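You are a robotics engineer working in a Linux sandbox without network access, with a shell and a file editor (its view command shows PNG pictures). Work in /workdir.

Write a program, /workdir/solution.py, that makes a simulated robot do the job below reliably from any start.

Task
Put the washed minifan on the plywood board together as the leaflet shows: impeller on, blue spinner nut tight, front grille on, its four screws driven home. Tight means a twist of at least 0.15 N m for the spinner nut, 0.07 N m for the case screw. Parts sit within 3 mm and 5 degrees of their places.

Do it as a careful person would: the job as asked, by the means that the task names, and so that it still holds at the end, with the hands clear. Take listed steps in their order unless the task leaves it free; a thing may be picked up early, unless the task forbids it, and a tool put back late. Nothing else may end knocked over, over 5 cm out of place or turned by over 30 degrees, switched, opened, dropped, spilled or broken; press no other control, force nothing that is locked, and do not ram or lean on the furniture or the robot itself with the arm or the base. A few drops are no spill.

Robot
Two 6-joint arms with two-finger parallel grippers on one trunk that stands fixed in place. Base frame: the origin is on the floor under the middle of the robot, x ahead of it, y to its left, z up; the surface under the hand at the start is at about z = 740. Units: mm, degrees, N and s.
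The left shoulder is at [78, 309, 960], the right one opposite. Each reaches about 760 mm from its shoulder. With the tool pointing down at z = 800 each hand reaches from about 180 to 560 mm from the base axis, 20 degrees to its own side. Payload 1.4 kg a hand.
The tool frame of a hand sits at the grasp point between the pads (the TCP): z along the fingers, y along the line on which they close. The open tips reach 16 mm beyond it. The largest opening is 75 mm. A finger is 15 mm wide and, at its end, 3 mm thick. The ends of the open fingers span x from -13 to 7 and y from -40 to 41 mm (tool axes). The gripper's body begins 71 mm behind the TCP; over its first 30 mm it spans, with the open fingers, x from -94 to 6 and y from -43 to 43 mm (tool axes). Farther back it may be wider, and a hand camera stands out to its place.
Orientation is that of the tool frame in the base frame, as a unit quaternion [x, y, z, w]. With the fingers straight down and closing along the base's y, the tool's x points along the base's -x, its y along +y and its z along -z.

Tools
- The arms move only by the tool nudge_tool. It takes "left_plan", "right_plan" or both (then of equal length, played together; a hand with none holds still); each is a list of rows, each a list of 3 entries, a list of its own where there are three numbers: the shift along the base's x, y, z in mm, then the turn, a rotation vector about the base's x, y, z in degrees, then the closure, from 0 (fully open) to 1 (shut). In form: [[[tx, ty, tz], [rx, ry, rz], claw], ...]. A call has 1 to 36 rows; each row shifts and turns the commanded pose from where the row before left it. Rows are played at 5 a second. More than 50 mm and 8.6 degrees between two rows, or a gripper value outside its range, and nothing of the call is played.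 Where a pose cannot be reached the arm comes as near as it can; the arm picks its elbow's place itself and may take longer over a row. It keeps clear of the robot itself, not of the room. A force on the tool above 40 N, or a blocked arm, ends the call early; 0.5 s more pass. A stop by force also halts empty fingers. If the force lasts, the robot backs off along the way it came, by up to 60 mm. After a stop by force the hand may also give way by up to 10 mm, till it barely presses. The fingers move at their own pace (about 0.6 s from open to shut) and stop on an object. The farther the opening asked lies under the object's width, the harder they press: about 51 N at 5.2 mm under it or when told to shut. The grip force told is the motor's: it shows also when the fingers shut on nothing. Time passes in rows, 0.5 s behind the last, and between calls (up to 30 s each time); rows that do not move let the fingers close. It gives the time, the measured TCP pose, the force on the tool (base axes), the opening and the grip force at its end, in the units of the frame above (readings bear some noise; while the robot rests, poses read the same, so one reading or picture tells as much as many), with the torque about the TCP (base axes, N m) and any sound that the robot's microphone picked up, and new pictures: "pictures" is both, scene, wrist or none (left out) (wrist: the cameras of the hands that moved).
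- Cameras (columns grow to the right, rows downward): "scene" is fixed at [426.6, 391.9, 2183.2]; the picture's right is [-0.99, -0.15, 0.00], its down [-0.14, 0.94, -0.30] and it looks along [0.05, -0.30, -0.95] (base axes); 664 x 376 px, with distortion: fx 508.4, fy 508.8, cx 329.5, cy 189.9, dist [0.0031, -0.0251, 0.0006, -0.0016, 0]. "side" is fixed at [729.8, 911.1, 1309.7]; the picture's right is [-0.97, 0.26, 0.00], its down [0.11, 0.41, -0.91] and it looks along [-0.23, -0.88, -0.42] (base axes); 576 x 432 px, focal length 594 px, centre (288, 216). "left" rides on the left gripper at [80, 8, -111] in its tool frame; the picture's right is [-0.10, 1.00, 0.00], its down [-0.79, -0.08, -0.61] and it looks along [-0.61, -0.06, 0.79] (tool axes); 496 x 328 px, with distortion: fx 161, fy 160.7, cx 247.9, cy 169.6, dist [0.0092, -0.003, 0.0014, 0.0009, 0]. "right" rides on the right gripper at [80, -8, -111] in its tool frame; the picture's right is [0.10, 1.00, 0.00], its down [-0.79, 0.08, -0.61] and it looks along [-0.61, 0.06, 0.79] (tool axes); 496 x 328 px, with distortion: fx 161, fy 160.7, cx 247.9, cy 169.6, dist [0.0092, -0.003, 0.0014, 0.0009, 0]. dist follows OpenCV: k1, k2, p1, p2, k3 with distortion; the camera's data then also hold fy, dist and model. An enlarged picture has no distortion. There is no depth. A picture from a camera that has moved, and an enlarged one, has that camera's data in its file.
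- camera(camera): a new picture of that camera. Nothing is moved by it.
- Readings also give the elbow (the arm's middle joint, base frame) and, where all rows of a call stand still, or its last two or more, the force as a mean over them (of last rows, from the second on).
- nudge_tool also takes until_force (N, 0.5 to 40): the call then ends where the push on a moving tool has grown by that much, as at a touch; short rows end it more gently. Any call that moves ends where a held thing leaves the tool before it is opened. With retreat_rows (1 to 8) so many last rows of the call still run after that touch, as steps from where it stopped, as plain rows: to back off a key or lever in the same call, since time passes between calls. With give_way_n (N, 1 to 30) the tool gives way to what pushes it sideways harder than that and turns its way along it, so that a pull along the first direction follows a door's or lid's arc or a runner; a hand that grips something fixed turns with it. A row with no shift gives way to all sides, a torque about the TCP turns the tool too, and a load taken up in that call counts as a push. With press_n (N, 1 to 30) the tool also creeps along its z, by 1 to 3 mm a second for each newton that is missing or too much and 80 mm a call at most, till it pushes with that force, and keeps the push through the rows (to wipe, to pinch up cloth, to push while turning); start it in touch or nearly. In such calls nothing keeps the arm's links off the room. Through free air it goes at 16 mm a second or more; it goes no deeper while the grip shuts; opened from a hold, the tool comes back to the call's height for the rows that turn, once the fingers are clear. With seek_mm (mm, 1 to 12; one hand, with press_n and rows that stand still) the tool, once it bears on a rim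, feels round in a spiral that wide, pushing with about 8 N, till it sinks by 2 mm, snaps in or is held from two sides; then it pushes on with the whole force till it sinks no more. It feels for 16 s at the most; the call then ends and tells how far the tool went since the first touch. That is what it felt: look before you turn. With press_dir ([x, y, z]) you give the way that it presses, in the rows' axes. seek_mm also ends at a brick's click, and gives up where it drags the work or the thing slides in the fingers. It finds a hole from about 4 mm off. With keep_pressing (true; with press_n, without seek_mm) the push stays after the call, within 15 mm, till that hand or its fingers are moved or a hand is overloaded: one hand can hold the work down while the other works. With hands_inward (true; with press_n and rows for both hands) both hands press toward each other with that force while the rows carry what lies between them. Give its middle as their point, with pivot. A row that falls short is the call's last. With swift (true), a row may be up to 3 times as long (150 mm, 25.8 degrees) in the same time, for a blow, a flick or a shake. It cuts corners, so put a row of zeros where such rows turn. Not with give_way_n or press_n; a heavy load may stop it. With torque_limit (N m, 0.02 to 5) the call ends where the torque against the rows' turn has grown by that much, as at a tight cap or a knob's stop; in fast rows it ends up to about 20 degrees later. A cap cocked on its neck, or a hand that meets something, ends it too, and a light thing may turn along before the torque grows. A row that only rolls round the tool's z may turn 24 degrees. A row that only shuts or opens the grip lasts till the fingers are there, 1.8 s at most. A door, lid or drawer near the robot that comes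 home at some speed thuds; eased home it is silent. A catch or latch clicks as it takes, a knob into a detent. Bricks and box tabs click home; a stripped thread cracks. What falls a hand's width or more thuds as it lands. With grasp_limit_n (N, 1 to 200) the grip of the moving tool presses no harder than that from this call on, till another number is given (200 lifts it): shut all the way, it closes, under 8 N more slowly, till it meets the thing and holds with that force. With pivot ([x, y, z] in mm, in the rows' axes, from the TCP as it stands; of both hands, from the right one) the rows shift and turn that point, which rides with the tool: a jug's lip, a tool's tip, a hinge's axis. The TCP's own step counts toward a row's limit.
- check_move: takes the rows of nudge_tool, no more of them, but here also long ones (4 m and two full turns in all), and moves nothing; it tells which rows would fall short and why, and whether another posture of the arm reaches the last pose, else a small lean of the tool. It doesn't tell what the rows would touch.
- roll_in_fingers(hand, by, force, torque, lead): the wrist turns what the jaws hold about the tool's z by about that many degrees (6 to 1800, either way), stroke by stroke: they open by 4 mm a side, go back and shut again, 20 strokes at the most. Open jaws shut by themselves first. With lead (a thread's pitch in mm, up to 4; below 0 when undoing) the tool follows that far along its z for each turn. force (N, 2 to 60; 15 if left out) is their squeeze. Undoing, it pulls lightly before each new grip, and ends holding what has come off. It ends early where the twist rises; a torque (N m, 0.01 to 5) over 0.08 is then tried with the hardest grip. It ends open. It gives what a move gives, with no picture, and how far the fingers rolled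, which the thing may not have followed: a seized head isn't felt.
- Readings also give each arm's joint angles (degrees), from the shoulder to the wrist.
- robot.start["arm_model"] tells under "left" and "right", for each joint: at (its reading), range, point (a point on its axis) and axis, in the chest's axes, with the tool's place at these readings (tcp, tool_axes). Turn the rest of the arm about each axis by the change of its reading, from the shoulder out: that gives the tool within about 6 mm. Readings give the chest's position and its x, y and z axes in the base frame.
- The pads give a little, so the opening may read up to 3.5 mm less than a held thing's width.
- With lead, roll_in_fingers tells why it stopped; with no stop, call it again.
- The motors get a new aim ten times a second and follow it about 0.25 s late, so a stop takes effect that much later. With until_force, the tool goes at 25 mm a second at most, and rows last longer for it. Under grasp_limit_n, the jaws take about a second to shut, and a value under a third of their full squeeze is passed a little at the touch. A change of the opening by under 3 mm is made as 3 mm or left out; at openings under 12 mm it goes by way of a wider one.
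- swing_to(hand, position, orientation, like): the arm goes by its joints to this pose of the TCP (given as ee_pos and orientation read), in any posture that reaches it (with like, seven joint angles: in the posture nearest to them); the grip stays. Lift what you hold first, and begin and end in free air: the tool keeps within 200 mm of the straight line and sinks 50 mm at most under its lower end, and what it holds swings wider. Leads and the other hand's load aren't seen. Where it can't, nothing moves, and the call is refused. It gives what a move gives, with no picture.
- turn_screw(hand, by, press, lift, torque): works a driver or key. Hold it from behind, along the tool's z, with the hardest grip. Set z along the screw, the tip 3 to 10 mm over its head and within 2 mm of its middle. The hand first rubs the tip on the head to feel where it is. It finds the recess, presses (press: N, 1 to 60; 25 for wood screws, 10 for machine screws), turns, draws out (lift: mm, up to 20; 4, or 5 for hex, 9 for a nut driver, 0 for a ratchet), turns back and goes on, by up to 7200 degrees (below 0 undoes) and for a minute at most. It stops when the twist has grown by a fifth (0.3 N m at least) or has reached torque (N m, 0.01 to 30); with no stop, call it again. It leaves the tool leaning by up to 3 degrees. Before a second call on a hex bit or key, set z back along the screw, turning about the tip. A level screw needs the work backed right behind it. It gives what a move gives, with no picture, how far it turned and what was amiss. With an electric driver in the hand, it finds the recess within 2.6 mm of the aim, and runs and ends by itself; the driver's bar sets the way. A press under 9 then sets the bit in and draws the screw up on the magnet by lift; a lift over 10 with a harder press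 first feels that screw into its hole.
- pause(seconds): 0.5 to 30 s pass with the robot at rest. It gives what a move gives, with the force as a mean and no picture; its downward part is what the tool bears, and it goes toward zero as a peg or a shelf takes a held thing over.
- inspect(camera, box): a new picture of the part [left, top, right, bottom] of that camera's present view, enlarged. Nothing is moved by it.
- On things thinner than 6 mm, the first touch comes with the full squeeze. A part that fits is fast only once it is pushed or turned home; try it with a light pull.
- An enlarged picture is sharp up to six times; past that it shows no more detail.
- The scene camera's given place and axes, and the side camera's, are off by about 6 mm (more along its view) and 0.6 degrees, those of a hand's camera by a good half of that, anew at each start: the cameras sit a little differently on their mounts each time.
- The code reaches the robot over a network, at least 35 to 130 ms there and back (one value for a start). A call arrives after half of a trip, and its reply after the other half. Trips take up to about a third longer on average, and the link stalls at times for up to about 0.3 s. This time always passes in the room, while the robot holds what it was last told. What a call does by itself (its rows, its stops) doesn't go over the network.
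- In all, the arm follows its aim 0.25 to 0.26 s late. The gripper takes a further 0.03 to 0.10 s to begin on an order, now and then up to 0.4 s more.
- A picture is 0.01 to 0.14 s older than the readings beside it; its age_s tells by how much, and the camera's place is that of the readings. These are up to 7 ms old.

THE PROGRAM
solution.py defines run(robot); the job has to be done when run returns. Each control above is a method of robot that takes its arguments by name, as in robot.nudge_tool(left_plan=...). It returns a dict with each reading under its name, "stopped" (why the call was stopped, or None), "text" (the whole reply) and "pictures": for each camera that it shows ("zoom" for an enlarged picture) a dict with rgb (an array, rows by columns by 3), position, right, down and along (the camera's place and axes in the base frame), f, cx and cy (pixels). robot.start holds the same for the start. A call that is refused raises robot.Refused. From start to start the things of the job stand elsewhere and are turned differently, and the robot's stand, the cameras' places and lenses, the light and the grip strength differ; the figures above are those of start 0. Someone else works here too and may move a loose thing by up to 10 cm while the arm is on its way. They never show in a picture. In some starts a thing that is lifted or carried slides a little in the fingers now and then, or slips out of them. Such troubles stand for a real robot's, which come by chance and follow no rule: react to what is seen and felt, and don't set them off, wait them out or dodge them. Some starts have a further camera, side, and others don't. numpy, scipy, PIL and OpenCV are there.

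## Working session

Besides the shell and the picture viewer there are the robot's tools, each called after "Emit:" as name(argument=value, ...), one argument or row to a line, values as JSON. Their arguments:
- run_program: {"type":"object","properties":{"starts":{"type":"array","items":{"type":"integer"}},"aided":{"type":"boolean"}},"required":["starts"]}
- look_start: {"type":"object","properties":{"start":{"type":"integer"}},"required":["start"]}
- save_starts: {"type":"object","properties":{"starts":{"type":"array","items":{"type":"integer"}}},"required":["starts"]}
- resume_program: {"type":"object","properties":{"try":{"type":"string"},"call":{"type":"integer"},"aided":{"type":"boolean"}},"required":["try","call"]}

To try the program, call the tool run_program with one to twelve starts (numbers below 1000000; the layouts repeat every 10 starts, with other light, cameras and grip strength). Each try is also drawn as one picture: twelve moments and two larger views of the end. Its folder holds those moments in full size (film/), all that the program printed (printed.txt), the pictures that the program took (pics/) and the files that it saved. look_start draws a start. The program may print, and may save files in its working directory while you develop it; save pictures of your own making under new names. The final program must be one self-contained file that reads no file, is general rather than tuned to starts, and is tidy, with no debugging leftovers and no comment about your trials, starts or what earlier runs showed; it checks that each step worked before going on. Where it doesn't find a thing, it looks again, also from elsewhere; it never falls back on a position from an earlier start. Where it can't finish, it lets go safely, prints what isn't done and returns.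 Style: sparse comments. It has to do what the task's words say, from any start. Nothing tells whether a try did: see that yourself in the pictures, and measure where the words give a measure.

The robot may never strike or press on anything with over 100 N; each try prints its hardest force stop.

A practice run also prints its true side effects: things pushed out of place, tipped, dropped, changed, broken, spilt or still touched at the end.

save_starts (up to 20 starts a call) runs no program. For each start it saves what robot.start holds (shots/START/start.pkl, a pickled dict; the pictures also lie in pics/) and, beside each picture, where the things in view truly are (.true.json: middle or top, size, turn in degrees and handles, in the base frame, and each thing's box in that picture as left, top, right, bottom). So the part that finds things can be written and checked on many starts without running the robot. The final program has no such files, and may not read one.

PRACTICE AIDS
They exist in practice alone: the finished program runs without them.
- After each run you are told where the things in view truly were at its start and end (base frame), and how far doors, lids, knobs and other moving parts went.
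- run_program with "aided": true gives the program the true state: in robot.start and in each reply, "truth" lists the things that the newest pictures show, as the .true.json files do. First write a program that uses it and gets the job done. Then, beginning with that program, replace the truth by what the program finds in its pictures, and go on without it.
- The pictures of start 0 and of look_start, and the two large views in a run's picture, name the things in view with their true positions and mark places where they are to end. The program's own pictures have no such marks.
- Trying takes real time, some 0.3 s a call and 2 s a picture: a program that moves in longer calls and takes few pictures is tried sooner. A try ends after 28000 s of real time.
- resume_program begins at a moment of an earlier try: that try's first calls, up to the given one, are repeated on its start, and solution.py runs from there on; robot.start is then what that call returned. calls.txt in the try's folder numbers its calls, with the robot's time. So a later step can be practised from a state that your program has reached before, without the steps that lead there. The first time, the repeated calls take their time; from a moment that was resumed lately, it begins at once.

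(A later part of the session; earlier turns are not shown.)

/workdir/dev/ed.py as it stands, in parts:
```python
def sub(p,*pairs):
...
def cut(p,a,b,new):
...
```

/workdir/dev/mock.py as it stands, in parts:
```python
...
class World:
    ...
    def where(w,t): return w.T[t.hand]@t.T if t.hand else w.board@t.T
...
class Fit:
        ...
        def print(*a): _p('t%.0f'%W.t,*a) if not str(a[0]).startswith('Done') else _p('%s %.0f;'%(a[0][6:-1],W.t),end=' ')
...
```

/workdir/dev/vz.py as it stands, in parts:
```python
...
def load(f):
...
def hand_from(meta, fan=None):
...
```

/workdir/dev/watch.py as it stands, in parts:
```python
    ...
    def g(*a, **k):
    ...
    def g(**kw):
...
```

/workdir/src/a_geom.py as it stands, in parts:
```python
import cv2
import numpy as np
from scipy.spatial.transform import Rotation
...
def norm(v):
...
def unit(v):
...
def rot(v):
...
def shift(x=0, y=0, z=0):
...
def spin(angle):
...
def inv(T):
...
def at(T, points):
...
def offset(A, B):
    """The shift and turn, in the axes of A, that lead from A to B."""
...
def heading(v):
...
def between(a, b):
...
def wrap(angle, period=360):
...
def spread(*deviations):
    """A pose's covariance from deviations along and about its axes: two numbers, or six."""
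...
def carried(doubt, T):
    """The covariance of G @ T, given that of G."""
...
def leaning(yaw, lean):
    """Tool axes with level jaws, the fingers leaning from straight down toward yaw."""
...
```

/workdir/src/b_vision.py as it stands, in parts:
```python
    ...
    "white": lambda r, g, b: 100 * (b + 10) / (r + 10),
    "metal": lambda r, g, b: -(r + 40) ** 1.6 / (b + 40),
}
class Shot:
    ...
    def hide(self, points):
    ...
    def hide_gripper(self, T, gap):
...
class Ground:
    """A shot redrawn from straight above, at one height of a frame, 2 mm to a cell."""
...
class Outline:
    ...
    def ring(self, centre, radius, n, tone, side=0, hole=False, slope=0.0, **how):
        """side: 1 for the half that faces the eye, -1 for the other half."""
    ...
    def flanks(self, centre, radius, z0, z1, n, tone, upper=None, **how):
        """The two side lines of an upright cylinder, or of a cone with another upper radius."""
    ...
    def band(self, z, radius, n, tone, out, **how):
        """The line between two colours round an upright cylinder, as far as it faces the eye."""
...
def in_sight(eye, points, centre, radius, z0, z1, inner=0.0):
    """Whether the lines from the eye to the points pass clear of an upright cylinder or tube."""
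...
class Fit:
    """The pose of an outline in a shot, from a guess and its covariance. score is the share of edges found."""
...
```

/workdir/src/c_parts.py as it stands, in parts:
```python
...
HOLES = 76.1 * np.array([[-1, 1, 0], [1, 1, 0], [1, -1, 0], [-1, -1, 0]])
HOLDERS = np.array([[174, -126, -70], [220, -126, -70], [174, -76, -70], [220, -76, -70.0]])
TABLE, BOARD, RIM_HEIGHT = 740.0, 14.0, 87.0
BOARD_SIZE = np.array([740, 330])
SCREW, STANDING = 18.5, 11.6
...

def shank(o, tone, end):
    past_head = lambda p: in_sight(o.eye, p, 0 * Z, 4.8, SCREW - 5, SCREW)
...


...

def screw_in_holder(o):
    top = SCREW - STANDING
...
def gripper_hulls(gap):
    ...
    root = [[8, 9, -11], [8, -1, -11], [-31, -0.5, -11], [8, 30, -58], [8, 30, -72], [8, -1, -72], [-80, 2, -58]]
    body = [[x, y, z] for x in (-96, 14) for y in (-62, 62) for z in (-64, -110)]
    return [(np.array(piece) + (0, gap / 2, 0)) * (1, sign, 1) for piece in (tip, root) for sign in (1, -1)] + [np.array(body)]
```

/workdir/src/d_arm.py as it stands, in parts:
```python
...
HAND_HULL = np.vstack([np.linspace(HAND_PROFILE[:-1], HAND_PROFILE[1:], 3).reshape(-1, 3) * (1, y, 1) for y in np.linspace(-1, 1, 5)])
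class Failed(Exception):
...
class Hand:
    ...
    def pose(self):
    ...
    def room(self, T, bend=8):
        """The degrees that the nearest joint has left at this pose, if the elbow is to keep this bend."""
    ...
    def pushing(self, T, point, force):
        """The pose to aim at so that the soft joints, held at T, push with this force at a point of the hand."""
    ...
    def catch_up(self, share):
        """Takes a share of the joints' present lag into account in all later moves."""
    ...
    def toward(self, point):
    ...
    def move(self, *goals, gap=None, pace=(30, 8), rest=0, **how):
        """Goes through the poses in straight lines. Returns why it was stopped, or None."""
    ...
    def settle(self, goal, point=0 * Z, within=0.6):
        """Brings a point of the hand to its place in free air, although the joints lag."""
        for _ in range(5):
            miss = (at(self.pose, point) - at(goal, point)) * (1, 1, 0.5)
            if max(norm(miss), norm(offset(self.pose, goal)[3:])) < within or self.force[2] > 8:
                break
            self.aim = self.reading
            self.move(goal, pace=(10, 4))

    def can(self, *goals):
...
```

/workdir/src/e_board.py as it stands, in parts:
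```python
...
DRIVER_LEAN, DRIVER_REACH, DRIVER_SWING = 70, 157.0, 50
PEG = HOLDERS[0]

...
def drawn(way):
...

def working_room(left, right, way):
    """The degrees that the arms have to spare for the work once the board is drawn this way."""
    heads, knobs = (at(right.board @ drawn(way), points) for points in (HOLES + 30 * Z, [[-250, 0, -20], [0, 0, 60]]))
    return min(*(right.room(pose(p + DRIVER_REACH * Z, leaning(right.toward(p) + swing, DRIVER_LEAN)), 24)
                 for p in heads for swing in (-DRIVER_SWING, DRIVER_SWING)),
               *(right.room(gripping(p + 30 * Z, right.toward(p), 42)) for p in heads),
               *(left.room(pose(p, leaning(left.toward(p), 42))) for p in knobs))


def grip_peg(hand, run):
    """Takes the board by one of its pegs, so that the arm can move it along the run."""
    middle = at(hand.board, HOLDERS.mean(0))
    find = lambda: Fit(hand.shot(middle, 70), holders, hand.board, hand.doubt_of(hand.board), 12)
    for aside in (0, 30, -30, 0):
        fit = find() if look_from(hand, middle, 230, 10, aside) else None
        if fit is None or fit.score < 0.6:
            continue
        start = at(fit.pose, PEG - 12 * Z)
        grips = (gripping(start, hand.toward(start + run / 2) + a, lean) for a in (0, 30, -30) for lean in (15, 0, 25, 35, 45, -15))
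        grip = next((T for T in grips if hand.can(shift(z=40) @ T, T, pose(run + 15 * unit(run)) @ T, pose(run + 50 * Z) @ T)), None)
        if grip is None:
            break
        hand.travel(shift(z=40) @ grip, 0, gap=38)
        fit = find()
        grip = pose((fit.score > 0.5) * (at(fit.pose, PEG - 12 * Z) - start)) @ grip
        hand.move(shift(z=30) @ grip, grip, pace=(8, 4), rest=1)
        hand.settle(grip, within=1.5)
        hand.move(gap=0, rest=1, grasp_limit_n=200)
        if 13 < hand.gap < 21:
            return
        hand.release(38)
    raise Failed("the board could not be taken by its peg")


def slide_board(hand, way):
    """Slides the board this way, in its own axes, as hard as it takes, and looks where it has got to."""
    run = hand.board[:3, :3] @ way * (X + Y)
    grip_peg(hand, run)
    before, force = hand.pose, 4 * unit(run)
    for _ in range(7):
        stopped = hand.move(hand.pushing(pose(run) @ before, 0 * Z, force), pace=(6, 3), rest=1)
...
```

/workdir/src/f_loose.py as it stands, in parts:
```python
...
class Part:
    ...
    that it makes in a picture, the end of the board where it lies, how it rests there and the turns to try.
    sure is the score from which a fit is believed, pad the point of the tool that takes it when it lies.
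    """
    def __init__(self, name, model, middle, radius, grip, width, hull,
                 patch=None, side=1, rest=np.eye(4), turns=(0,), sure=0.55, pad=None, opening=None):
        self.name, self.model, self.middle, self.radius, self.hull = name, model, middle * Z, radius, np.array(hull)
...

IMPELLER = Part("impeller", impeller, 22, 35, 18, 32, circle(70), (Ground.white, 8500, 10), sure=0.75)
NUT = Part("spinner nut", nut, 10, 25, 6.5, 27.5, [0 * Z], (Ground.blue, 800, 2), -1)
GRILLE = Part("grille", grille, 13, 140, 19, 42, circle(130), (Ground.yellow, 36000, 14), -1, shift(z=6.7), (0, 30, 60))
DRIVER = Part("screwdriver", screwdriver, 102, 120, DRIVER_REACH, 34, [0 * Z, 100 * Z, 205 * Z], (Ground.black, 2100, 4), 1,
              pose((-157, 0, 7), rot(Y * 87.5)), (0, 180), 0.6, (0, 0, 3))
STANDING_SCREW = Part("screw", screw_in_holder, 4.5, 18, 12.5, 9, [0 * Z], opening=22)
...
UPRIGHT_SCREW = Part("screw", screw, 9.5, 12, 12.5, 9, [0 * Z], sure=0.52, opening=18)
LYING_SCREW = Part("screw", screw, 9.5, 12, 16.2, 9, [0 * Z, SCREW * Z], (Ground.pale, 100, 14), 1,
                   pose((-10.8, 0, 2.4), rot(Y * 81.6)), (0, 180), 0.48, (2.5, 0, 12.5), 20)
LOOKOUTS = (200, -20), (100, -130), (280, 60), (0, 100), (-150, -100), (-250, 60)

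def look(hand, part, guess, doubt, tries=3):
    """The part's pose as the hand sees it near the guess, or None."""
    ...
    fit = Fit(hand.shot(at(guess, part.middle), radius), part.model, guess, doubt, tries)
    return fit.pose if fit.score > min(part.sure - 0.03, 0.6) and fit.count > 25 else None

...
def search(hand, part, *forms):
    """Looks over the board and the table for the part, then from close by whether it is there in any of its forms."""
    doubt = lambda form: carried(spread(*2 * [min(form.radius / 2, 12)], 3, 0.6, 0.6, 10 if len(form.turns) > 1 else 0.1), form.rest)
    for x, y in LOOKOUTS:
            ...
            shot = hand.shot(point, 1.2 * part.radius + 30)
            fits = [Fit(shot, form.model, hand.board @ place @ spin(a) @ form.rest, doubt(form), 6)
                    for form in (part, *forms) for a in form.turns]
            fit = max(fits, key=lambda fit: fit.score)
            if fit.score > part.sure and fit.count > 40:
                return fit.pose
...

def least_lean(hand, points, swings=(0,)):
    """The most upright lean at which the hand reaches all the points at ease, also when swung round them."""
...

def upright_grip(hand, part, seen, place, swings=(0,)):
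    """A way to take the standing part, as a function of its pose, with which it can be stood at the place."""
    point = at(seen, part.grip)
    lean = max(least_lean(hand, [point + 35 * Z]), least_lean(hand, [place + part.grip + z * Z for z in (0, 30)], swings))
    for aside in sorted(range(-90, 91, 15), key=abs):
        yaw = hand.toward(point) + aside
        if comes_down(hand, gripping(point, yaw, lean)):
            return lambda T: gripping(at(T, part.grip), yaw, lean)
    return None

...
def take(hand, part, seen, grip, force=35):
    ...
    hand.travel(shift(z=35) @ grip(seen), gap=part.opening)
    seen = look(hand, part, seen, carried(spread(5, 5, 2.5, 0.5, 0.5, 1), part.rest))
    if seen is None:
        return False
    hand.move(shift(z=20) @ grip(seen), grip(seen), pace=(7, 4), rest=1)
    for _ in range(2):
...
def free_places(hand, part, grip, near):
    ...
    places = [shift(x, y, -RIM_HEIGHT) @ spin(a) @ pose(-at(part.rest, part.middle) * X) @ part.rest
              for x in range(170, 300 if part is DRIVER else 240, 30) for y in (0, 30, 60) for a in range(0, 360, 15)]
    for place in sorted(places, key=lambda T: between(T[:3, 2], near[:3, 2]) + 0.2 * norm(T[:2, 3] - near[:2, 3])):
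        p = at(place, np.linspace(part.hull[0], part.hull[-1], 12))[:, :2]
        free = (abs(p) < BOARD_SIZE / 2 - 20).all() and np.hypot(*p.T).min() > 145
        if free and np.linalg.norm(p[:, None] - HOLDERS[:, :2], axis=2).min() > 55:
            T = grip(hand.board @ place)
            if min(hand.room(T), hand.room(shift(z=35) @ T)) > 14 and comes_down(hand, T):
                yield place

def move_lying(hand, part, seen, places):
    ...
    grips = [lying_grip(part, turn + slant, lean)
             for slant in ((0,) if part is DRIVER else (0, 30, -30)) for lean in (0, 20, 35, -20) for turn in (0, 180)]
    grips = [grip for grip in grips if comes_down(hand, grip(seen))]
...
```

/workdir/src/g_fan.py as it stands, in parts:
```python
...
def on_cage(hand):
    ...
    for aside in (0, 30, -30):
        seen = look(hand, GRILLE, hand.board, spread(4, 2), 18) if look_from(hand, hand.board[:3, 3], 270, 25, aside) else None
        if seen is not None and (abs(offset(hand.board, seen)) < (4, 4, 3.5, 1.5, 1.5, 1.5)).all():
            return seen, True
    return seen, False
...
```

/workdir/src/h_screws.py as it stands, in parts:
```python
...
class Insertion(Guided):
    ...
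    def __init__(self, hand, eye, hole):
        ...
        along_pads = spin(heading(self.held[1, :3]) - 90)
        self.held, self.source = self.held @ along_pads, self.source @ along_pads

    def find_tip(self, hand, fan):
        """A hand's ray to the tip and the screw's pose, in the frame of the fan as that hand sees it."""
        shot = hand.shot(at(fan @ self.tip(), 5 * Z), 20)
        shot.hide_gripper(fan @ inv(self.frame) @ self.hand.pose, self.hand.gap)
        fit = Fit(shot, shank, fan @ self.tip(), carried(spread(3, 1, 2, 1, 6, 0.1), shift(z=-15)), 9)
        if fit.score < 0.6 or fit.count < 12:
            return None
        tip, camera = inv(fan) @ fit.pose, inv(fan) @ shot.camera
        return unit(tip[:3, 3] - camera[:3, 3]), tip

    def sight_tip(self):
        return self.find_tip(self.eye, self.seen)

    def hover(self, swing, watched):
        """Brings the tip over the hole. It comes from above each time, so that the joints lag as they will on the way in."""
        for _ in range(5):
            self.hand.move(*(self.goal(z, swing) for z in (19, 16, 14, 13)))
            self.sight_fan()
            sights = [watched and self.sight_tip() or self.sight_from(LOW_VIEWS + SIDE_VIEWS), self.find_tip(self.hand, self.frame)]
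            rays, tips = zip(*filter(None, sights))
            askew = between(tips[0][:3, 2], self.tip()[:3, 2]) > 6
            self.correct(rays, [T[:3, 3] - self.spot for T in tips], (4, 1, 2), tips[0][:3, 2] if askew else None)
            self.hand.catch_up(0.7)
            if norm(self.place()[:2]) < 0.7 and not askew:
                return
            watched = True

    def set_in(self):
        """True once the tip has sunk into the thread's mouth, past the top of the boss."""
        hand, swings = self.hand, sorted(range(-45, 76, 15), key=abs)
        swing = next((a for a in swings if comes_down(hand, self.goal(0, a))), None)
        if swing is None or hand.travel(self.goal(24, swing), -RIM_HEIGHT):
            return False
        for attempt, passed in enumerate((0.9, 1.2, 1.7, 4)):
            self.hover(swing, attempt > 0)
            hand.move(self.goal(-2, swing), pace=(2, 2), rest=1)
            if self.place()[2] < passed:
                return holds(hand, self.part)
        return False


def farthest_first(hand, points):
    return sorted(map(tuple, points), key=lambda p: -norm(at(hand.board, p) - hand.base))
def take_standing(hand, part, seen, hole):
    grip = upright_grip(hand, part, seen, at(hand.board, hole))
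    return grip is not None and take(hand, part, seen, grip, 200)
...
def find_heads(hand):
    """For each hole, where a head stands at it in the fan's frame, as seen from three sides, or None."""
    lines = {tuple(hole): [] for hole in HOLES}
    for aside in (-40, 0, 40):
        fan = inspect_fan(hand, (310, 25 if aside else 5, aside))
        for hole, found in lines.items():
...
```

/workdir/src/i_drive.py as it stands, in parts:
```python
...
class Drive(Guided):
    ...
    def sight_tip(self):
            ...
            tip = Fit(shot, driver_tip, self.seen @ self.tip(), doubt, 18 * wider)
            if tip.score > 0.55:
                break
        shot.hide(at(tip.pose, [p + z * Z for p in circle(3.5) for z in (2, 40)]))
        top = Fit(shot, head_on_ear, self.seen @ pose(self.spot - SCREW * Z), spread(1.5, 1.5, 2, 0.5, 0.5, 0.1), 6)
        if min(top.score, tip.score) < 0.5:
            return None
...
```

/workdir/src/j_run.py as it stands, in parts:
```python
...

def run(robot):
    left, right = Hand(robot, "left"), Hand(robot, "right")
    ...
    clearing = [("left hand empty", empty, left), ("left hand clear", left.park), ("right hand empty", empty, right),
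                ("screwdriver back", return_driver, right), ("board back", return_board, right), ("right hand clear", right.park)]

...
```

View /workdir/v/a.png

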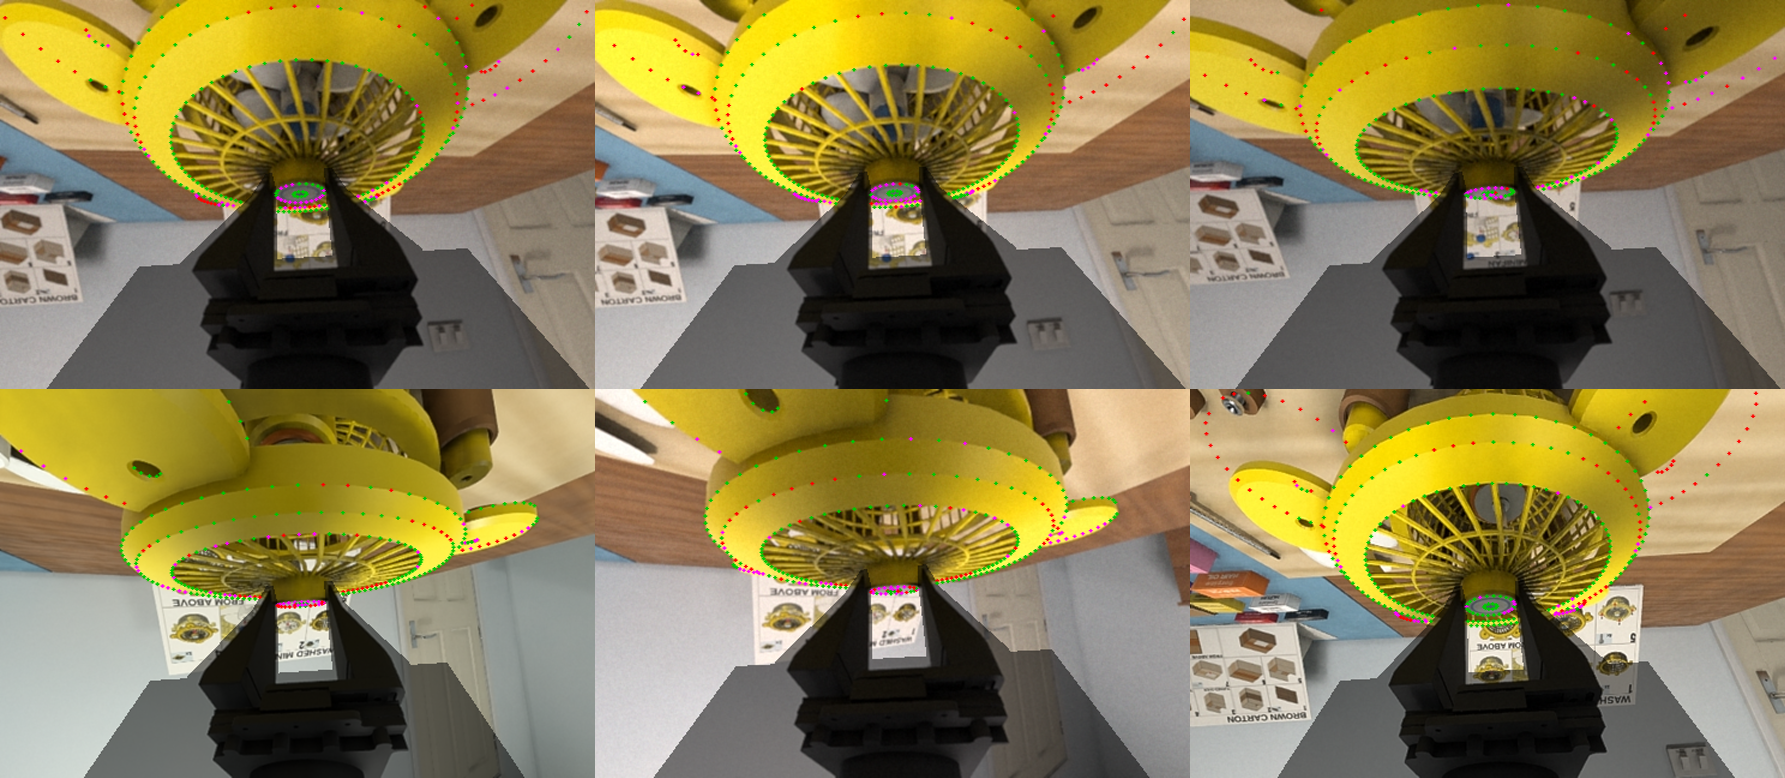

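```bash
cd /workdir && python3 - <<'E'
exec(open('dev/ed.py').read())
sub('src/b_vision.py',('-(r + 40) ** 1.6 / (b + 40)','-(r + 40) ** 1.35 / (b + 40)'))
cut('src/c_parts.py','def shank(o, tone, end):','def screw_in_holder(o):','''def shank(o, radius, tone, end):
    past_head = lambda p: in_sight(o.eye, p, 0 * Z, 4.8, SCREW - 5, SCREW)
    o.flanks(0 * Z, radius, 1.5, SCREW - 7, 14, tone, keep=past_head)
    o.band(*end, tone, -Z, keep=past_head)


def screw_over_ear(o):
    shank(o, 2.5, "white", (1, 2.5, 24))
    o.ring(SCREW * Z, 2.85, 24, "light", hole=True, weight=0.5)


def fallen_screw(o):
    """Lying, its sides mirror the wood, and only a narrower core looks grey."""
    if unit(o.eye)[2] > 0.8:
        shank(o, 2.5, "metal", (0.3, 2, 16))
        o.ring((SCREW - 1) * Z, 4.4, 24, "metal", side=-1)
        o.ring(SCREW * Z, 2.85, 16, "light", hole=True, weight=0.5)
    else:
        shank(o, 1.5, "metal", (0.3, 1.6, 10))
        o.flanks(0 * Z, 3.3, SCREW - 4, SCREW - 1.2, 4, "metal")
        o.band(SCREW - 0.8, 4.2, 16, "metal", Z)


''')
sub('src/c_parts.py',('body = [[x, y, z] for x in (-96, 14) for y in (-62, 62) for z in (-64, -110)]','body = [[x, sign * y, z] for x in (-96, 14) for sign in (1, -1) for y, z in ((50, -66), (62, -110))]'))

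sub('src/d_arm.py',('''            if max(norm(miss), norm(offset(self.pose, goal)[3:])) < within or self.force[2] > 8:
                break
            self.aim = self.reading
            self.move(goal, pace=(10, 4))
''','''            if self.force[2] > 8:
                self.move(shift(z=2 * max(miss[2], 0)) @ goal)
                break
            if max(norm(miss), norm(offset(self.pose, goal)[3:])) < within:
                break
            self.aim = self.reading
            self.move(goal, pace=(10, 4))
'''),('"""Brings a point of the hand to its place in free air, although the joints lag."""','"""Brings a point of the hand to its place, although the joints lag. Eases off where it bears on something."""'))

cut('src/e_board.py','def working_room(left, right, way):','ZZZZ','''def working_room(left, right, way):
    """The degrees that the arms have to spare once the board is drawn this way, less if its end comes near the trunk."""
    board = right.board @ drawn(way)
    heads, knobs = at(board, HOLES + 30 * Z), at(board, [[-250, 0, -20], [0, 0, 60]])
    return min(*(right.room(pose(p + DRIVER_REACH * Z, leaning(right.toward(p) + swing, DRIVER_LEAN)), 24)
                 for p in heads for swing in (-DRIVER_SWING, DRIVER_SWING)),
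               *(right.room(gripping(p + 30 * Z, right.toward(p), 42)) for p in heads),
               *(left.room(pose(p, leaning(left.toward(p), 42))) for p in knobs),
               (at(board, (330, -55, 0))[0] - OFF_TRUNK) / 3)


def peg_grip(hand, start, run):
    """A grip on the peg with which the arm can move it along the run, or None."""
    for aside in (0, 30, -30, 60, -60):
        for lean in (15, 25, 0, 35, 45, -15):
            T = gripping(start, hand.toward(start + run / 2) + aside, lean)
            if hand.clear(T) and hand.can(shift(z=40) @ T, T, pose(run + 15 * unit(run)) @ T, pose(run + 50 * Z) @ T):
                return T
    return None


def grip_peg(hand, run):
    """Takes the board by one of its pegs. False if the arm could not move it along the run."""
    middle = lambda: at(hand.board, HOLDERS.mean(0))
    find = lambda: Fit(hand.shot(middle(), 70), holders, hand.board, hand.doubt_of(hand.board), 12)
    for aside in (0, 30, -30, 0):
        fit = find() if look_from(hand, middle(), 230, 10, aside) else None
        if fit is None or fit.score < 0.6:
            hand.expect_board(hand.board, 40, 10)
            inspect_fan(hand)
            continue
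        start = at(fit.pose, PEG - 12 * Z)
        grip = peg_grip(hand, start, run)
        if grip is None:
            return False
        hand.travel(shift(z=40) @ grip, 0, gap=38)
        fit = find()
        grip = pose((fit.score > 0.5) * (at(fit.pose, PEG - 12 * Z) - start)) @ grip
        hand.move(shift(z=30) @ grip, grip, pace=(8, 4), rest=1)
        hand.settle(grip, within=1.5)
        hand.move(gap=0, rest=1, grasp_limit_n=200)
        if 13 < hand.gap < 21:
            return True
        hand.release(38)
    raise Failed("the board could not be taken by its peg")


def slide_board(hand, way):
    """Slides the board this way in its own axes, or part of it, as hard as it takes, and looks where it has got to."""
    runs = (share * hand.board[:3, :3] @ way * (X + Y) for share in (1, 0.75, 0.5))
    run = next((run for run in runs if grip_peg(hand, run)), None)
    if run is None:
        raise Failed("the board's peg is out of reach")
    before, moved, force = hand.pose, 0 * Z, 6 * unit(run) + 3 * Z
    for _ in range(16):
        goal = moved + min(norm(run - moved), 30) * unit(run - moved)
        hand.move(hand.pushing(pose(goal) @ before, 0 * Z, force), pace=(6, 3))
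        moved = (hand.pose[:3, 3] - before[:3, 3]) * (X + Y)
        force += (goal - moved) / 8 + (norm(run - moved) < 30) * unit(run)
        if hand.gap < 13 or (run - moved) @ unit(run) < 5 or norm(force) > 30:
            break
    doubt = (12, 4) if hand.gap > 13 else (50, 12)
    hand.release(38)
    hand.expect_board(hand.board @ drawn(moved @ hand.board[:3, :3] * (X + Y)), *doubt)
    inspect_fan(hand)


def draw_board(left, right):
    """Finds the board and draws it just as near as the work needs."""
    left.park()
    find_board(right)
    calibrate(right)
    right.homes["board"] = right.board
    ways = sorted((np.array([x, -y, 0.0]) for x in range(-10, 181, 10) for y in range(-20, 111, 10)), key=norm)[1:]
    for least in (-4, -4, -6, -8):
        if working_room(left, right, 0 * Z) < least:
            way = max(ways, key=lambda way: min(working_room(left, right, way), 3) - norm(way) / 50)
            slide_board(right, way + 3 * unit(way))
    left.expect_board(right.board, 15, 3)


def return_board(hand):
    for play in (12, 12, 16, 20, 25, 30):
        way = (at(inv(hand.board) @ hand.homes.get("board", hand.board), PEG) - PEG) * (X + Y)
        if norm(way) < play:
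            return
        slide_board(hand, way)
    raise Failed("the board does not go back to its place")
''') if False else None
E
cat dev/ed.py
```

```text
def sub(p,*pairs):
    p='/workdir/'+p; s=open(p).read()
    for a,b in pairs:
        assert s.count(a)==1,(p,a,s.count(a))
        s=s.replace(a,b)
    open(p,'w').write(s)
def cut(p,a,b,new):
    p='/workdir/'+p; s=open(p).read(); i=s.index(a); j=s.index(b,i) if b else len(s); open(p,'w').write(s[:i]+new+s[j:])
```

```bash
cd /workdir && python3 - <<'E'
exec(open('dev/ed.py').read())
sub('src/e_board.py',('PEG = HOLDERS[0]','PEG, OFF_TRUNK = HOLDERS[0], 220'))
cut('src/e_board.py','def working_room(left, right, way):',None,'''def working_room(left, right, way):
    """The degrees that the arms have to spare once the board is drawn this way, less if its end comes near the trunk."""
    board = right.board @ drawn(way)
    heads, knobs = at(board, HOLES + 30 * Z), at(board, [[-250, 0, -20], [0, 0, 60]])
    return min(*(right.room(pose(p + DRIVER_REACH * Z, leaning(right.toward(p) + swing, DRIVER_LEAN)), 24)
                 for p in heads for swing in (-DRIVER_SWING, DRIVER_SWING)),
               *(right.room(gripping(p + 30 * Z, right.toward(p), 42)) for p in heads),
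               *(left.room(pose(p, leaning(left.toward(p), 42))) for p in knobs),
               (at(board, (330, -55, 0))[0] - OFF_TRUNK) / 3)


def peg_grip(hand, start, run):
    """A grip on the peg with which the arm can move it along the run, or None."""
    for aside in (0, 30, -30, 60, -60):
        for lean in (15, 25, 0, 35, 45, -15):
            T = gripping(start, hand.toward(start + run / 2) + aside, lean)
            if hand.clear(T) and hand.can(shift(z=40) @ T, T, pose(run + 15 * unit(run)) @ T, pose(run + 50 * Z) @ T):
                return T
    return None


def grip_peg(hand, run):
    """Takes the board by one of its pegs. False if the arm could not move it along the run."""
    middle = lambda: at(hand.board, HOLDERS.mean(0))
    find = lambda: Fit(hand.shot(middle(), 70), holders, hand.board, hand.doubt_of(hand.board), 12)
    for aside in (0, 30, -30, 0):
        fit = find() if look_from(hand, middle(), 230, 10, aside) else None
        if fit is None or fit.score < 0.6:
            hand.expect_board(hand.board, 40, 10)
            inspect_fan(hand)
            continue
        start = at(fit.pose, PEG - 12 * Z)
        grip = peg_grip(hand, start, run)
        if grip is None:
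            return False
        hand.travel(shift(z=40) @ grip, 0, gap=38)
        fit = find()
        grip = pose((fit.score > 0.5) * (at(fit.pose, PEG - 12 * Z) - start)) @ grip
        hand.move(shift(z=30) @ grip, grip, pace=(8, 4), rest=1)
        hand.settle(grip, within=1.5)
        hand.move(gap=0, rest=1, grasp_limit_n=200)
        if 13 < hand.gap < 21:
            return True
        hand.release(38)
    raise Failed("the board could not be taken by its peg")


def slide_board(hand, way):
    """Slides the board this way in its own axes, or part of it, as hard as it takes, and looks where it has got to."""
    runs = (share * hand.board[:3, :3] @ way * (X + Y) for share in (1, 0.75, 0.5))
    run = next((run for run in runs if grip_peg(hand, run)), None)
    if run is None:
        raise Failed("the board's peg is out of reach")
    before, moved, force = hand.pose, 0 * Z, 6 * unit(run) + 3 * Z
    for _ in range(16):
        goal = moved + min(norm(run - moved), 30) * unit(run - moved)
        hand.move(hand.pushing(pose(goal) @ before, 0 * Z, force), pace=(6, 3))
        moved = (hand.pose[:3, 3] - before[:3, 3]) * (X + Y)
        force += (goal - moved) / 8 + (norm(run - moved) < 30) * unit(run)
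        if hand.gap < 13 or (run - moved) @ unit(run) < 5 or norm(force) > 30:
            break
    doubt = (12, 4) if hand.gap > 13 else (50, 12)
    hand.release(38)
    hand.expect_board(hand.board @ drawn(moved @ hand.board[:3, :3] * (X + Y)), *doubt)
    inspect_fan(hand)


def draw_board(left, right):
    """Finds the board and draws it just as near as the work needs."""
    left.park()
    find_board(right)
    calibrate(right)
    right.homes["board"] = right.board
    ways = [np.array([x, -y, 0.0]) for x in range(-10, 181, 10) for y in range(-20, 111, 10) if x or y]
    for least in (-4, -6, -8, -10):
        if working_room(left, right, 0 * Z) < least:
            way = max(ways, key=lambda way: min(working_room(left, right, way), 3) - norm(way) / 50)
            slide_board(right, way + 3 * unit(way))
    left.expect_board(right.board, 15, 3)


def return_board(hand):
    for play in (12, 12, 16, 20, 25, 30):
        way = (at(inv(hand.board) @ hand.homes.get("board", hand.board), PEG) - PEG) * (X + Y)
        if norm(way) < play:
            return
        slide_board(hand, way)
    raise Failed("the board does not go back to its place")
''')
E
cat > dev/t77.py <<'E'
exec(open('/workdir/dev/vz.py').read())
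for n in (0,1,2,3,4,5,6,7,8,9,10,13):
    f=sorted(glob.glob(f'/workdir/runs/034_start{n}/f*_holders.pkl'))[0]; s,d=load(f); R=hand_from(d['meta'],cage); L=hand_from(d['meta']); L.base=R.base*(1,-1,1); L.bias=np.zeros(9)
    def can(*g): return min(map(R.room,g))>=2 and min((lambda p:(p[:,0]-np.where(p[:,2]<850,160,120)).min())(at(T,HAND_HULL)) for T in g)>0
    R.can=can
    t=time.time(); ways = [np.array([x, -y, 0.0]) for x in range(-10, 181, 10) for y in range(-20, 111, 10) if x or y]
    way = max(ways, key=lambda way: min(working_room(L, R, way), 3) - norm(way) / 50); B=R.board@drawn(way)
    run=R.board[:3,:3]@way; st=at(R.board,PEG-12*Z); g=peg_grip(R,st,run)
    print(n,way[:2],'room %.1f'%working_room(L,R,way),B[:2,3],'%.0f'%heading(B[:3,0]),at(B,(330,-55,0))[:2],'%.0fs'%(time.time()-t),g is not None and '%.0f %.0f'%(between(g[:3,2],-Z),wrap(heading(np.cross(g[:3,1],Z))-R.toward(st+run/2))))
E
OMP_NUM_THREADS=1 python3 dev/t77.py
```

```text
Traceback (most recent call last):
  File "/workdir/dev/t77.py", line 1, in <module>
    exec(open('/workdir/dev/vz.py').read())
    ~~~~^^^^^^^^^^^^^^^^^^^^^^^^^^^^^^^^^^^
  File "<string>", line 4, in <module>
  File "/workdir/src/f_loose.py", line 31, in <module>
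    UPRIGHT_SCREW = Part("screw", screw, 9.5, 12, 12.5, 9, [0 * Z], sure=0.52, opening=18)
                                  ^^^^^
NameError: name 'screw' is not defined
```

```bash
cd /workdir && python3 - <<'E'
exec(open('dev/ed.py').read())
sub('src/f_loose.py',
('sure is the score from which a fit is believed, pad the point of the tool that takes it when it lies.','sure holds the scores from which a fit is believed where the part is expected and where it is sought;\n    pad is the point of the tool that takes it when it lies.'),
('sure=0.55, pad','sure=(0.52, 0.55), pad'),
('sure=0.75)','sure=(0.6, 0.75))'),
('(Ground.yellow, 36000, 14), -1, shift(z=6.7), (0, 30, 60))','(Ground.yellow, 36000, 14), -1,\n              shift(z=6.7), range(0, 90, 6), (0.5, 0.72))'),
('(0, 180), 0.6, (0, 0, 3))','(0, 180), (0.57, 0.6), (0, 0, 3))'),
('UPRIGHT_SCREW = Part("screw", screw, 9.5, 12, 12.5, 9, [0 * Z], sure=0.52, opening=18)','UPRIGHT_SCREW = Part("screw", fallen_screw, 9.5, 20, 12.5, 9, [0 * Z], opening=20)'),
('LYING_SCREW = Part("screw", screw, 9.5, 12,','LYING_SCREW = Part("screw", fallen_screw, 9.5, 20,'),
('(0, 180), 0.48, (2.5','(0, 180), (0.52, 0.57), (2.5'),
('def look(hand, part, guess, doubt, tries=3):','def look(hand, part, guess, doubt, tries=3, strict=False):'),
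('fit.score > min(part.sure - 0.03, 0.6) and','fit.score > part.sure[strict] and'),
('''spread(*2 * [min(form.radius / 2, 12)], 3, 0.6, 0.6, 10 if len(form.turns) > 1 else 0.1)''','''spread(*2 * [min(form.radius / 3, 12)], 2, 0.6, 0.6, 12 if len(form.turns) > 1 else 0.1)'''),
('doubt(form), 6)','doubt(form), 9)'),
('fit.score > part.sure and fit.count > 40','fit.score > part.sure[1] and fit.count > 30'),
('''def least_lean(hand, points, swings=(0,)):''','''def least_lean(hand, points, swings=(0,)):'''),
('''def upright_grip(hand, part, seen, place, swings=(0,)):''','''def upright_grip(hand, part, seen, place, swings=(0,), least=0):'''),
('''    lean = max(least_lean(hand, [point + 35 * Z]), least_lean(hand, [place + part.grip + z * Z for z in (0, 30)], swings))
    for aside in sorted(range(-90, 91, 15), key=abs):
        yaw = hand.toward(point) + aside
        if comes_down(hand, gripping(point, yaw, lean)):
            return lambda T: gripping(at(T, part.grip), yaw, lean)
''','''    least = max(least, least_lean(hand, [point + 35 * Z]), least_lean(hand, [place + part.grip + z * Z for z in (0, 30)], swings))
    for lean in range(least, 50, 7):
        for aside in sorted(range(-90, 91, 15), key=abs):
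            yaw = hand.toward(point) + aside
            if comes_down(hand, gripping(point, yaw, lean)):
                return lambda T: gripping(at(T, part.grip), yaw, lean)
'''),
('''    seen = look(hand, part, seen, carried(spread(5, 5, 2.5, 0.5, 0.5, 1), part.rest))
    if seen is None:
        return False
''','''    closer = look(hand, part, seen, carried(spread(5, 5, 2.5, 0.5, 0.5, 1), part.rest))
    if closer is None and part.model is not fallen_screw:  # from here a holder may hide a fallen screw
        return False
    seen = seen if closer is None else closer
'''),
('''for x in range(170, 300 if part is DRIVER else 240, 30) for y in (0, 30, 60) for a in range(0, 360, 15)]''','''for x in range(200, 280, 15) for y in range(-15, 61, 15) for a in range(0, 360, 10)]'''),
('''(abs(p) < BOARD_SIZE / 2 - 20).all() and np.hypot(*p.T).min() > 145''','''(abs(p) < BOARD_SIZE / 2 - 5).all() and np.hypot(*p.T).min() > 140'''),
('''            if min(hand.room(T), hand.room(shift(z=35) @ T)) > 14 and comes_down(hand, T):
''','''            easy = min(hand.room(T), hand.room(shift(z=35) @ T)) > 16 and all(hand.clear(pose(d) @ T) for d in circle(10))
            if easy and comes_down(hand, T):
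'''),
('for lean in (0, 20, 35, -20) for turn','for lean in (0, 20, 35, -20, 45) for turn'),
)
sub('src/g_fan.py',('''        seen = look(hand, GRILLE, hand.board, spread(4, 2), 18) if look_from(hand, hand.board[:3, 3], 270, 25, aside) else None
        if seen is not None and (abs(offset(hand.board, seen)) < (4, 4, 3.5, 1.5, 1.5, 1.5)).all():
''','''        turns = sorted(range(-42, 48, 6), key=abs) if look_from(hand, hand.board[:3, 3], 270, 25, aside) else ()
        looks = (look(hand, GRILLE, hand.board @ spin(a), spread(4, 2), 18, strict=True) for a in turns)
        seen = next((T for T in looks if T is not None), None)
        if seen is not None and (abs(offset(hand.board, seen)) < (4, 4, 3.5, 1.5, 1.5, 1.5)).all():
'''))
cut('src/h_screws.py','    def find_tip(self, hand, fan):','def farthest_first','''    def find_tip(self, hand, fan):
        """A hand's ray to the tip and the screw's pose, in the fan's frame as the ear under the screw gives it."""
        shot = hand.shot(at(fan @ self.tip(), 3 * Z), 21)
        shot.hide_gripper(fan @ inv(self.frame) @ self.hand.pose, self.hand.gap)
        tip = Fit(shot, screw_over_ear, fan @ self.tip(), carried(spread(3, 1.2, 2, 1, 6, 0.1), shift(z=-15)), 9)
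        shot.hide(at(tip.pose, [p + z * Z for p in circle(3.2) for z in (0.5, SCREW)]))
        under = Fit(shot, ear, fan @ self.ear, spread(1.5, 0.1), 3)
        if tip.score < 0.6 or under.score < 0.55 or tip.count < 12:
            return None
        tip, camera = (self.ear @ inv(under.pose) @ T for T in (tip.pose, shot.camera))
        return unit(tip[:3, 3] - camera[:3, 3]), tip

    def sight_tip(self):
        return self.find_tip(self.eye, self.seen)

    def hover(self, swing, watched):
        """Brings the tip over the hole. It comes from above each time, so that the joints lag as they will on the way in."""
        for _ in range(5):
            self.hand.move(*(self.goal(z, swing) for z in (20.5, 17.5, 15.5, 14.5)))
            if not watched:
                self.sight_fan()
            sights = [watched and self.sight_tip() or self.sight_from(LOW_VIEWS + SIDE_VIEWS), self.find_tip(self.hand, self.frame)]
            rays, tips = zip(*filter(None, sights))
            askew = between(tips[0][:3, 2], self.tip()[:3, 2]) > 6
            self.correct(rays, [T[:3, 3] - self.spot for T in tips], (4, 1.5, 3), tips[0][:3, 2] if askew else None)
            self.hand.catch_up(0.7)
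            if norm(self.place()[:2]) < 0.7 and not askew:
                return
            watched = True

    def feel_in(self, swing):
        """Draws the tip to and fro across the hole under a light push."""
        star = [circle(3)[k] for k in (0, 6, 8, 2, 4, 10)] + [0 * Z]
        pushed = [self.hand.pushing(self.goal(-1.5, swing, p), self.held[:3, 3], -3 * Z) for p in star]
        self.hand.move(*pushed, self.goal(-1.5, swing), pace=(3, 2), rest=1)

    def set_in(self):
        """True once the tip has sunk into the thread's mouth, past the top of the boss."""
        hand, swings = self.hand, sorted(range(-45, 76, 15), key=abs)
        swing = next((a for a in swings if comes_down(hand, self.goal(0, a))), None)
        if swing is None or hand.travel(self.goal(25, swing), -RIM_HEIGHT):
            return False
        for attempt, passed in enumerate((0.9, 1.0, 1.1, 1.3, 1.5)):
            self.hover(swing, attempt > 0)
            hand.move(self.goal(-2, swing), pace=(2, 2), rest=1)
            if self.place()[2] > 0:
                self.feel_in(swing)
            if self.place()[2] < passed:
                return holds(hand, self.part)
        return False


''')
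sub('src/h_screws.py',('''        self.held, self.source = self.held @ along_pads, self.source @ along_pads
''','''        self.held, self.source = self.held @ along_pads, self.source @ along_pads
        self.ear = pose(hole, rot(Z * heading(hole)))
'''),('upright_grip(hand, part, seen, at(hand.board, hole))','upright_grip(hand, part, seen, at(hand.board, hole), least=26)'),
('as seen from three sides, or None."""','as seen from several sides, or None."""'),
('''    for aside in (-40, 0, 40):
        fan = inspect_fan''','''    for view, aside in enumerate((-40, 0, 40, 20, -20)):
        if view > 2 and min(map(len, lines.values())) > 1:
            break
        fan = inspect_fan'''))
sub('src/i_drive.py',('''            if tip.score > 0.55:
                break''','''            if tip.score > 0.58:
                break'''),('if min(top.score, tip.score) < 0.5:','if top.score < 0.48 or tip.score < 0.55:'))
sub('src/j_run.py',('''def run(robot):''','''def restore_board(hand):
    """The screwdriver goes back first, unless its place is out of reach till the board is back."""
    with suppress(Failed):
        return_driver(hand)
    empty(hand)
    return_board(hand)


def run(robot):'''),('("screwdriver back", return_driver, right), ("board back", return_board, right),','("board back", restore_board, right), ("screwdriver back", return_driver, right),'))
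sub('src/a_geom.py',('import cv2\n','from contextlib import suppress\n\nimport cv2\n'))
E
OMP_NUM_THREADS=1 python3 dev/t77.py; grep -n "shank\|screw" dev/mock.py | cut -c1-220 | head -30
```

```text
0 [100. -30.] room 4.5 [506.54 -75.74] -135 [ 233.35 -268.86] 4s 15 0
1 [110. -20.] room 3.9 [502.16 -62.31] -132 [ 238.93 -268.8 ] 4s 15 0
2 [  60. -100.] room 3.9 [474.76 -10.41] -82 [ 469.14 -344.92] 4s 15 0
3 [ 150. -110.] room 6.9 [480.35 -27.41] -95 [ 397.28 -351.48] 4s 15 0
4 [150. -40.] room 4.6 [482.11 -27.22] -128 [ 234.89 -252.62] 4s 15 0
5 [100. -30.] room 3.0 [509.39 -82.63] -135 [ 238.74 -279.29] 4s 15 0
6 [ 100. -110.] room 5.3 [484.89 -52.  ] -109 [ 327.8  -347.38] 4s 15 0
7 [ 80. -80.] room 5.6 [497.92 -76.36] -104 [ 365.14 -383.43] 4s 15 0
8 [120. -20.] room 4.8 [497.13 -44.72] -131 [ 239.78 -258.49] 4s 15 0
9 [ 110. -110.] room 7.8 [509.81 -83.2 ] -102 [ 389.54 -395.38] 4s 15 0
10 [110. -10.] room 8.0 [512.03 -88.4 ] -133 [ 247.65 -293.4 ] 4s 15 0
13 [ 150. -110.] room 6.3 [479.4 -28.8] -95 [ 397.08 -353.07] 4s 15 0
14:        c=th['cross screwdriver']; w.board=pose((*c['centre'][:2],841),rot(Z*(c['yaw']-90)))@shift(-325,11); w.board0=w.board
17:                  Thing(DRIVER,pose(loc('cross screwdriver')-55*Y)@spin(-90)@DRIVER.rest)]+[Thing(UPRIGHT_SCREW,pose(h+(STANDING-SCREW)*Z)) for h in HOLDERS]
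18:        w.imp,w.nut,w.gr,w.dr=w.things[:4]; w.screws=w.things[4:]; w.dr0=w.board@w.dr.T
19:        for s in w.screws: s.on='holder'
49:        elif t in w.screws and not fell and T[2,2]>.95 and np.linalg.norm((HOLES-p)[:,:2],axis=1).min()<3:
52:        elif t in w.screws and not fell and T[2,2]>.95 and np.linalg.norm((HOLDERS-p)[:,:2],axis=1).min()<3: t.on='holder'; t.T=pose(p*(1,1,0)+(STANDING-70-SCREW)*Z)
54:            part=(LYING_SCREW if (w.rng.random()<.7 if fell else T[2,2]<.9) else UPRIGHT_SCREW) if t in w.screws else t.part; t.on=None; m=at(T,part.middle)
56:                m=m+w.rng.normal(0,15,3); m[:2]=unit(m[:2])*max(norm(m[:2]),215 if t is w.gr else 135 if t in w.screws else 180)
77:                    for x in w.screws:
79:                elif t in w.screws:
118:        for s in w.screws: paint(w.where(s),3.2,0,18,(150,150,150))
124:        c={cage:[w.board] if w.gr.on!='fan' else [],holders:[w.board],open_fingers:[guess],grille:[w.where(w.gr)],impeller:[w.where(w.imp)],nut:[w.where(w.nut)],driver_tip:[w.where(w.dr)],screwdriver:[w.where(w.dr)],
125:           head_on_ear:[w.where(x) for x in w.screws if x.on=='hole'],screw:[w.where(x) for x in w.screws],shank:[w.where(x) for x in w.screws],screw_in_holder:[w.where(x) for x in w.screws if x.on=='holder']}[model]
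```

```bash
cd /workdir && cat > dev/t78.py <<'E'
exec(open('/workdir/dev/vz.py').read())
A=[];B=[]
for f in sorted(glob.glob('/workdir/runs/03[34]*/f0[0-6]*_grille.pkl')):
    s,d=load(f); m=d['meta']
    if d['tries']==18 and m['gap']>70: A.append(round(Fit(s,grille,d['guess'],d['doubt'],18).score,2))
    elif d['tries']==6 and m['gap']>70 and norm(offset(m['board'],d['guess'])[:3])>100 and (not B or not np.allclose(B[-1][2],d['camera'])):
        t=time.time(); sc=[Fit(s,grille,d['guess']@spin(a),spread(12,12,2,.6,.6,12),9).score for a in range(0,90,6)]; B.append((round(max(sc),2),sum(x>.72 for x in sc),d['camera'],round(time.time()-t)))
print(np.array(A)); print([(float(b[0]),int(b[1]),b[3]) for b in B])
E
OMP_NUM_THREADS=1 python3 dev/t78.py; sed -n 120,140p dev/mock.py | cut -c1-260
```

```text
[0.88 0.85 0.87 0.84 0.83 0.87 0.88 0.87 0.88 0.86 0.57 0.86 0.82 0.87 0.84 0.86 0.86 0.85 0.87 0.86 0.86 0.57 0.85 0.85]
[(0.84, 12, 4), (0.83, 12, 3), (0.82, 12, 4), (0.83, 12, 4), (0.84, 12, 3), (0.85, 11, 4), (0.88, 11, 4), (0.86, 11, 4), (0.84, 12, 3), (0.85, 13, 3), (0.85, 11, 4), (0.84, 11, 4), (0.82, 12, 4), (0.84, 11, 4), (0.86, 12, 3), (0.83, 12, 3), (0.82, 13, 3), (0.85, 11, 4), (0.88, 11, 4), (0.86, 11, 4), (0.87, 11, 4), (0.86, 12, 4), (0.85, 13, 3), (0.85, 11, 4), (0.82, 10, 4), (0.85, 13, 3), (0.84, 11, 4)]
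Hand.pushing=lambda s,T,p,f:pose(f/3)@T
class Fit:
    def __init__(s,shot,model,guess,doubt,tries=4):
        assert doubt.shape==(6,6) and np.isfinite(doubt).all(); w=W
        c={cage:[w.board] if w.gr.on!='fan' else [],holders:[w.board],open_fingers:[guess],grille:[w.where(w.gr)],impeller:[w.where(w.imp)],nut:[w.where(w.nut)],driver_tip:[w.where(w.dr)],screwdriver:[w.where(w.dr)],
           head_on_ear:[w.where(x) for x in w.screws if x.on=='hole'],screw:[w.where(x) for x in w.screws],shank:[w.where(x) for x in w.screws],screw_in_holder:[w.where(x) for x in w.screws if x.on=='holder']}[model]
        s.pose,s.score,s.count,s.information=guess,.2,len(Edges(shot,model,guess).points),np.linalg.inv(spread(.5,.2))
        for T in c:
            a=offset(T,guess)[5]
            if model in(cage,grille): T=T@spin(a-wrap(a,90))
            elif model is not holders:
                for _ in range(3): T=T@spin(offset(T,guess)[5])
            x=offset(guess,T)
            if x@np.linalg.inv(doubt+spread(.5,.5))@x<20 and w.rng.random()>=w.blind:
                s.pose,s.count=T,len(Edges(shot,model,T).points); s.score=.9 if s.count>8 else 0
        if s.score<.5 or s.count<30: w.say('fit',model.__name__,s.score,s.count)
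if __name__=='__main__':
    kw=eval('dict(%s)'%(sys.argv[2] if len(sys.argv)>2 else ''))
    for n in eval(sys.argv[1]):
        t0=time.time(); print('== start',n); W=World(n%20,**dict(dict(seed=n),**kw)); _p=print
        def print(*a): _p('t%.0f'%W.t,*a) if not str(a[0]).startswith('Done') else _p('%s %.0f;'%(a[0][6:-1],W.t),end=' ')
```

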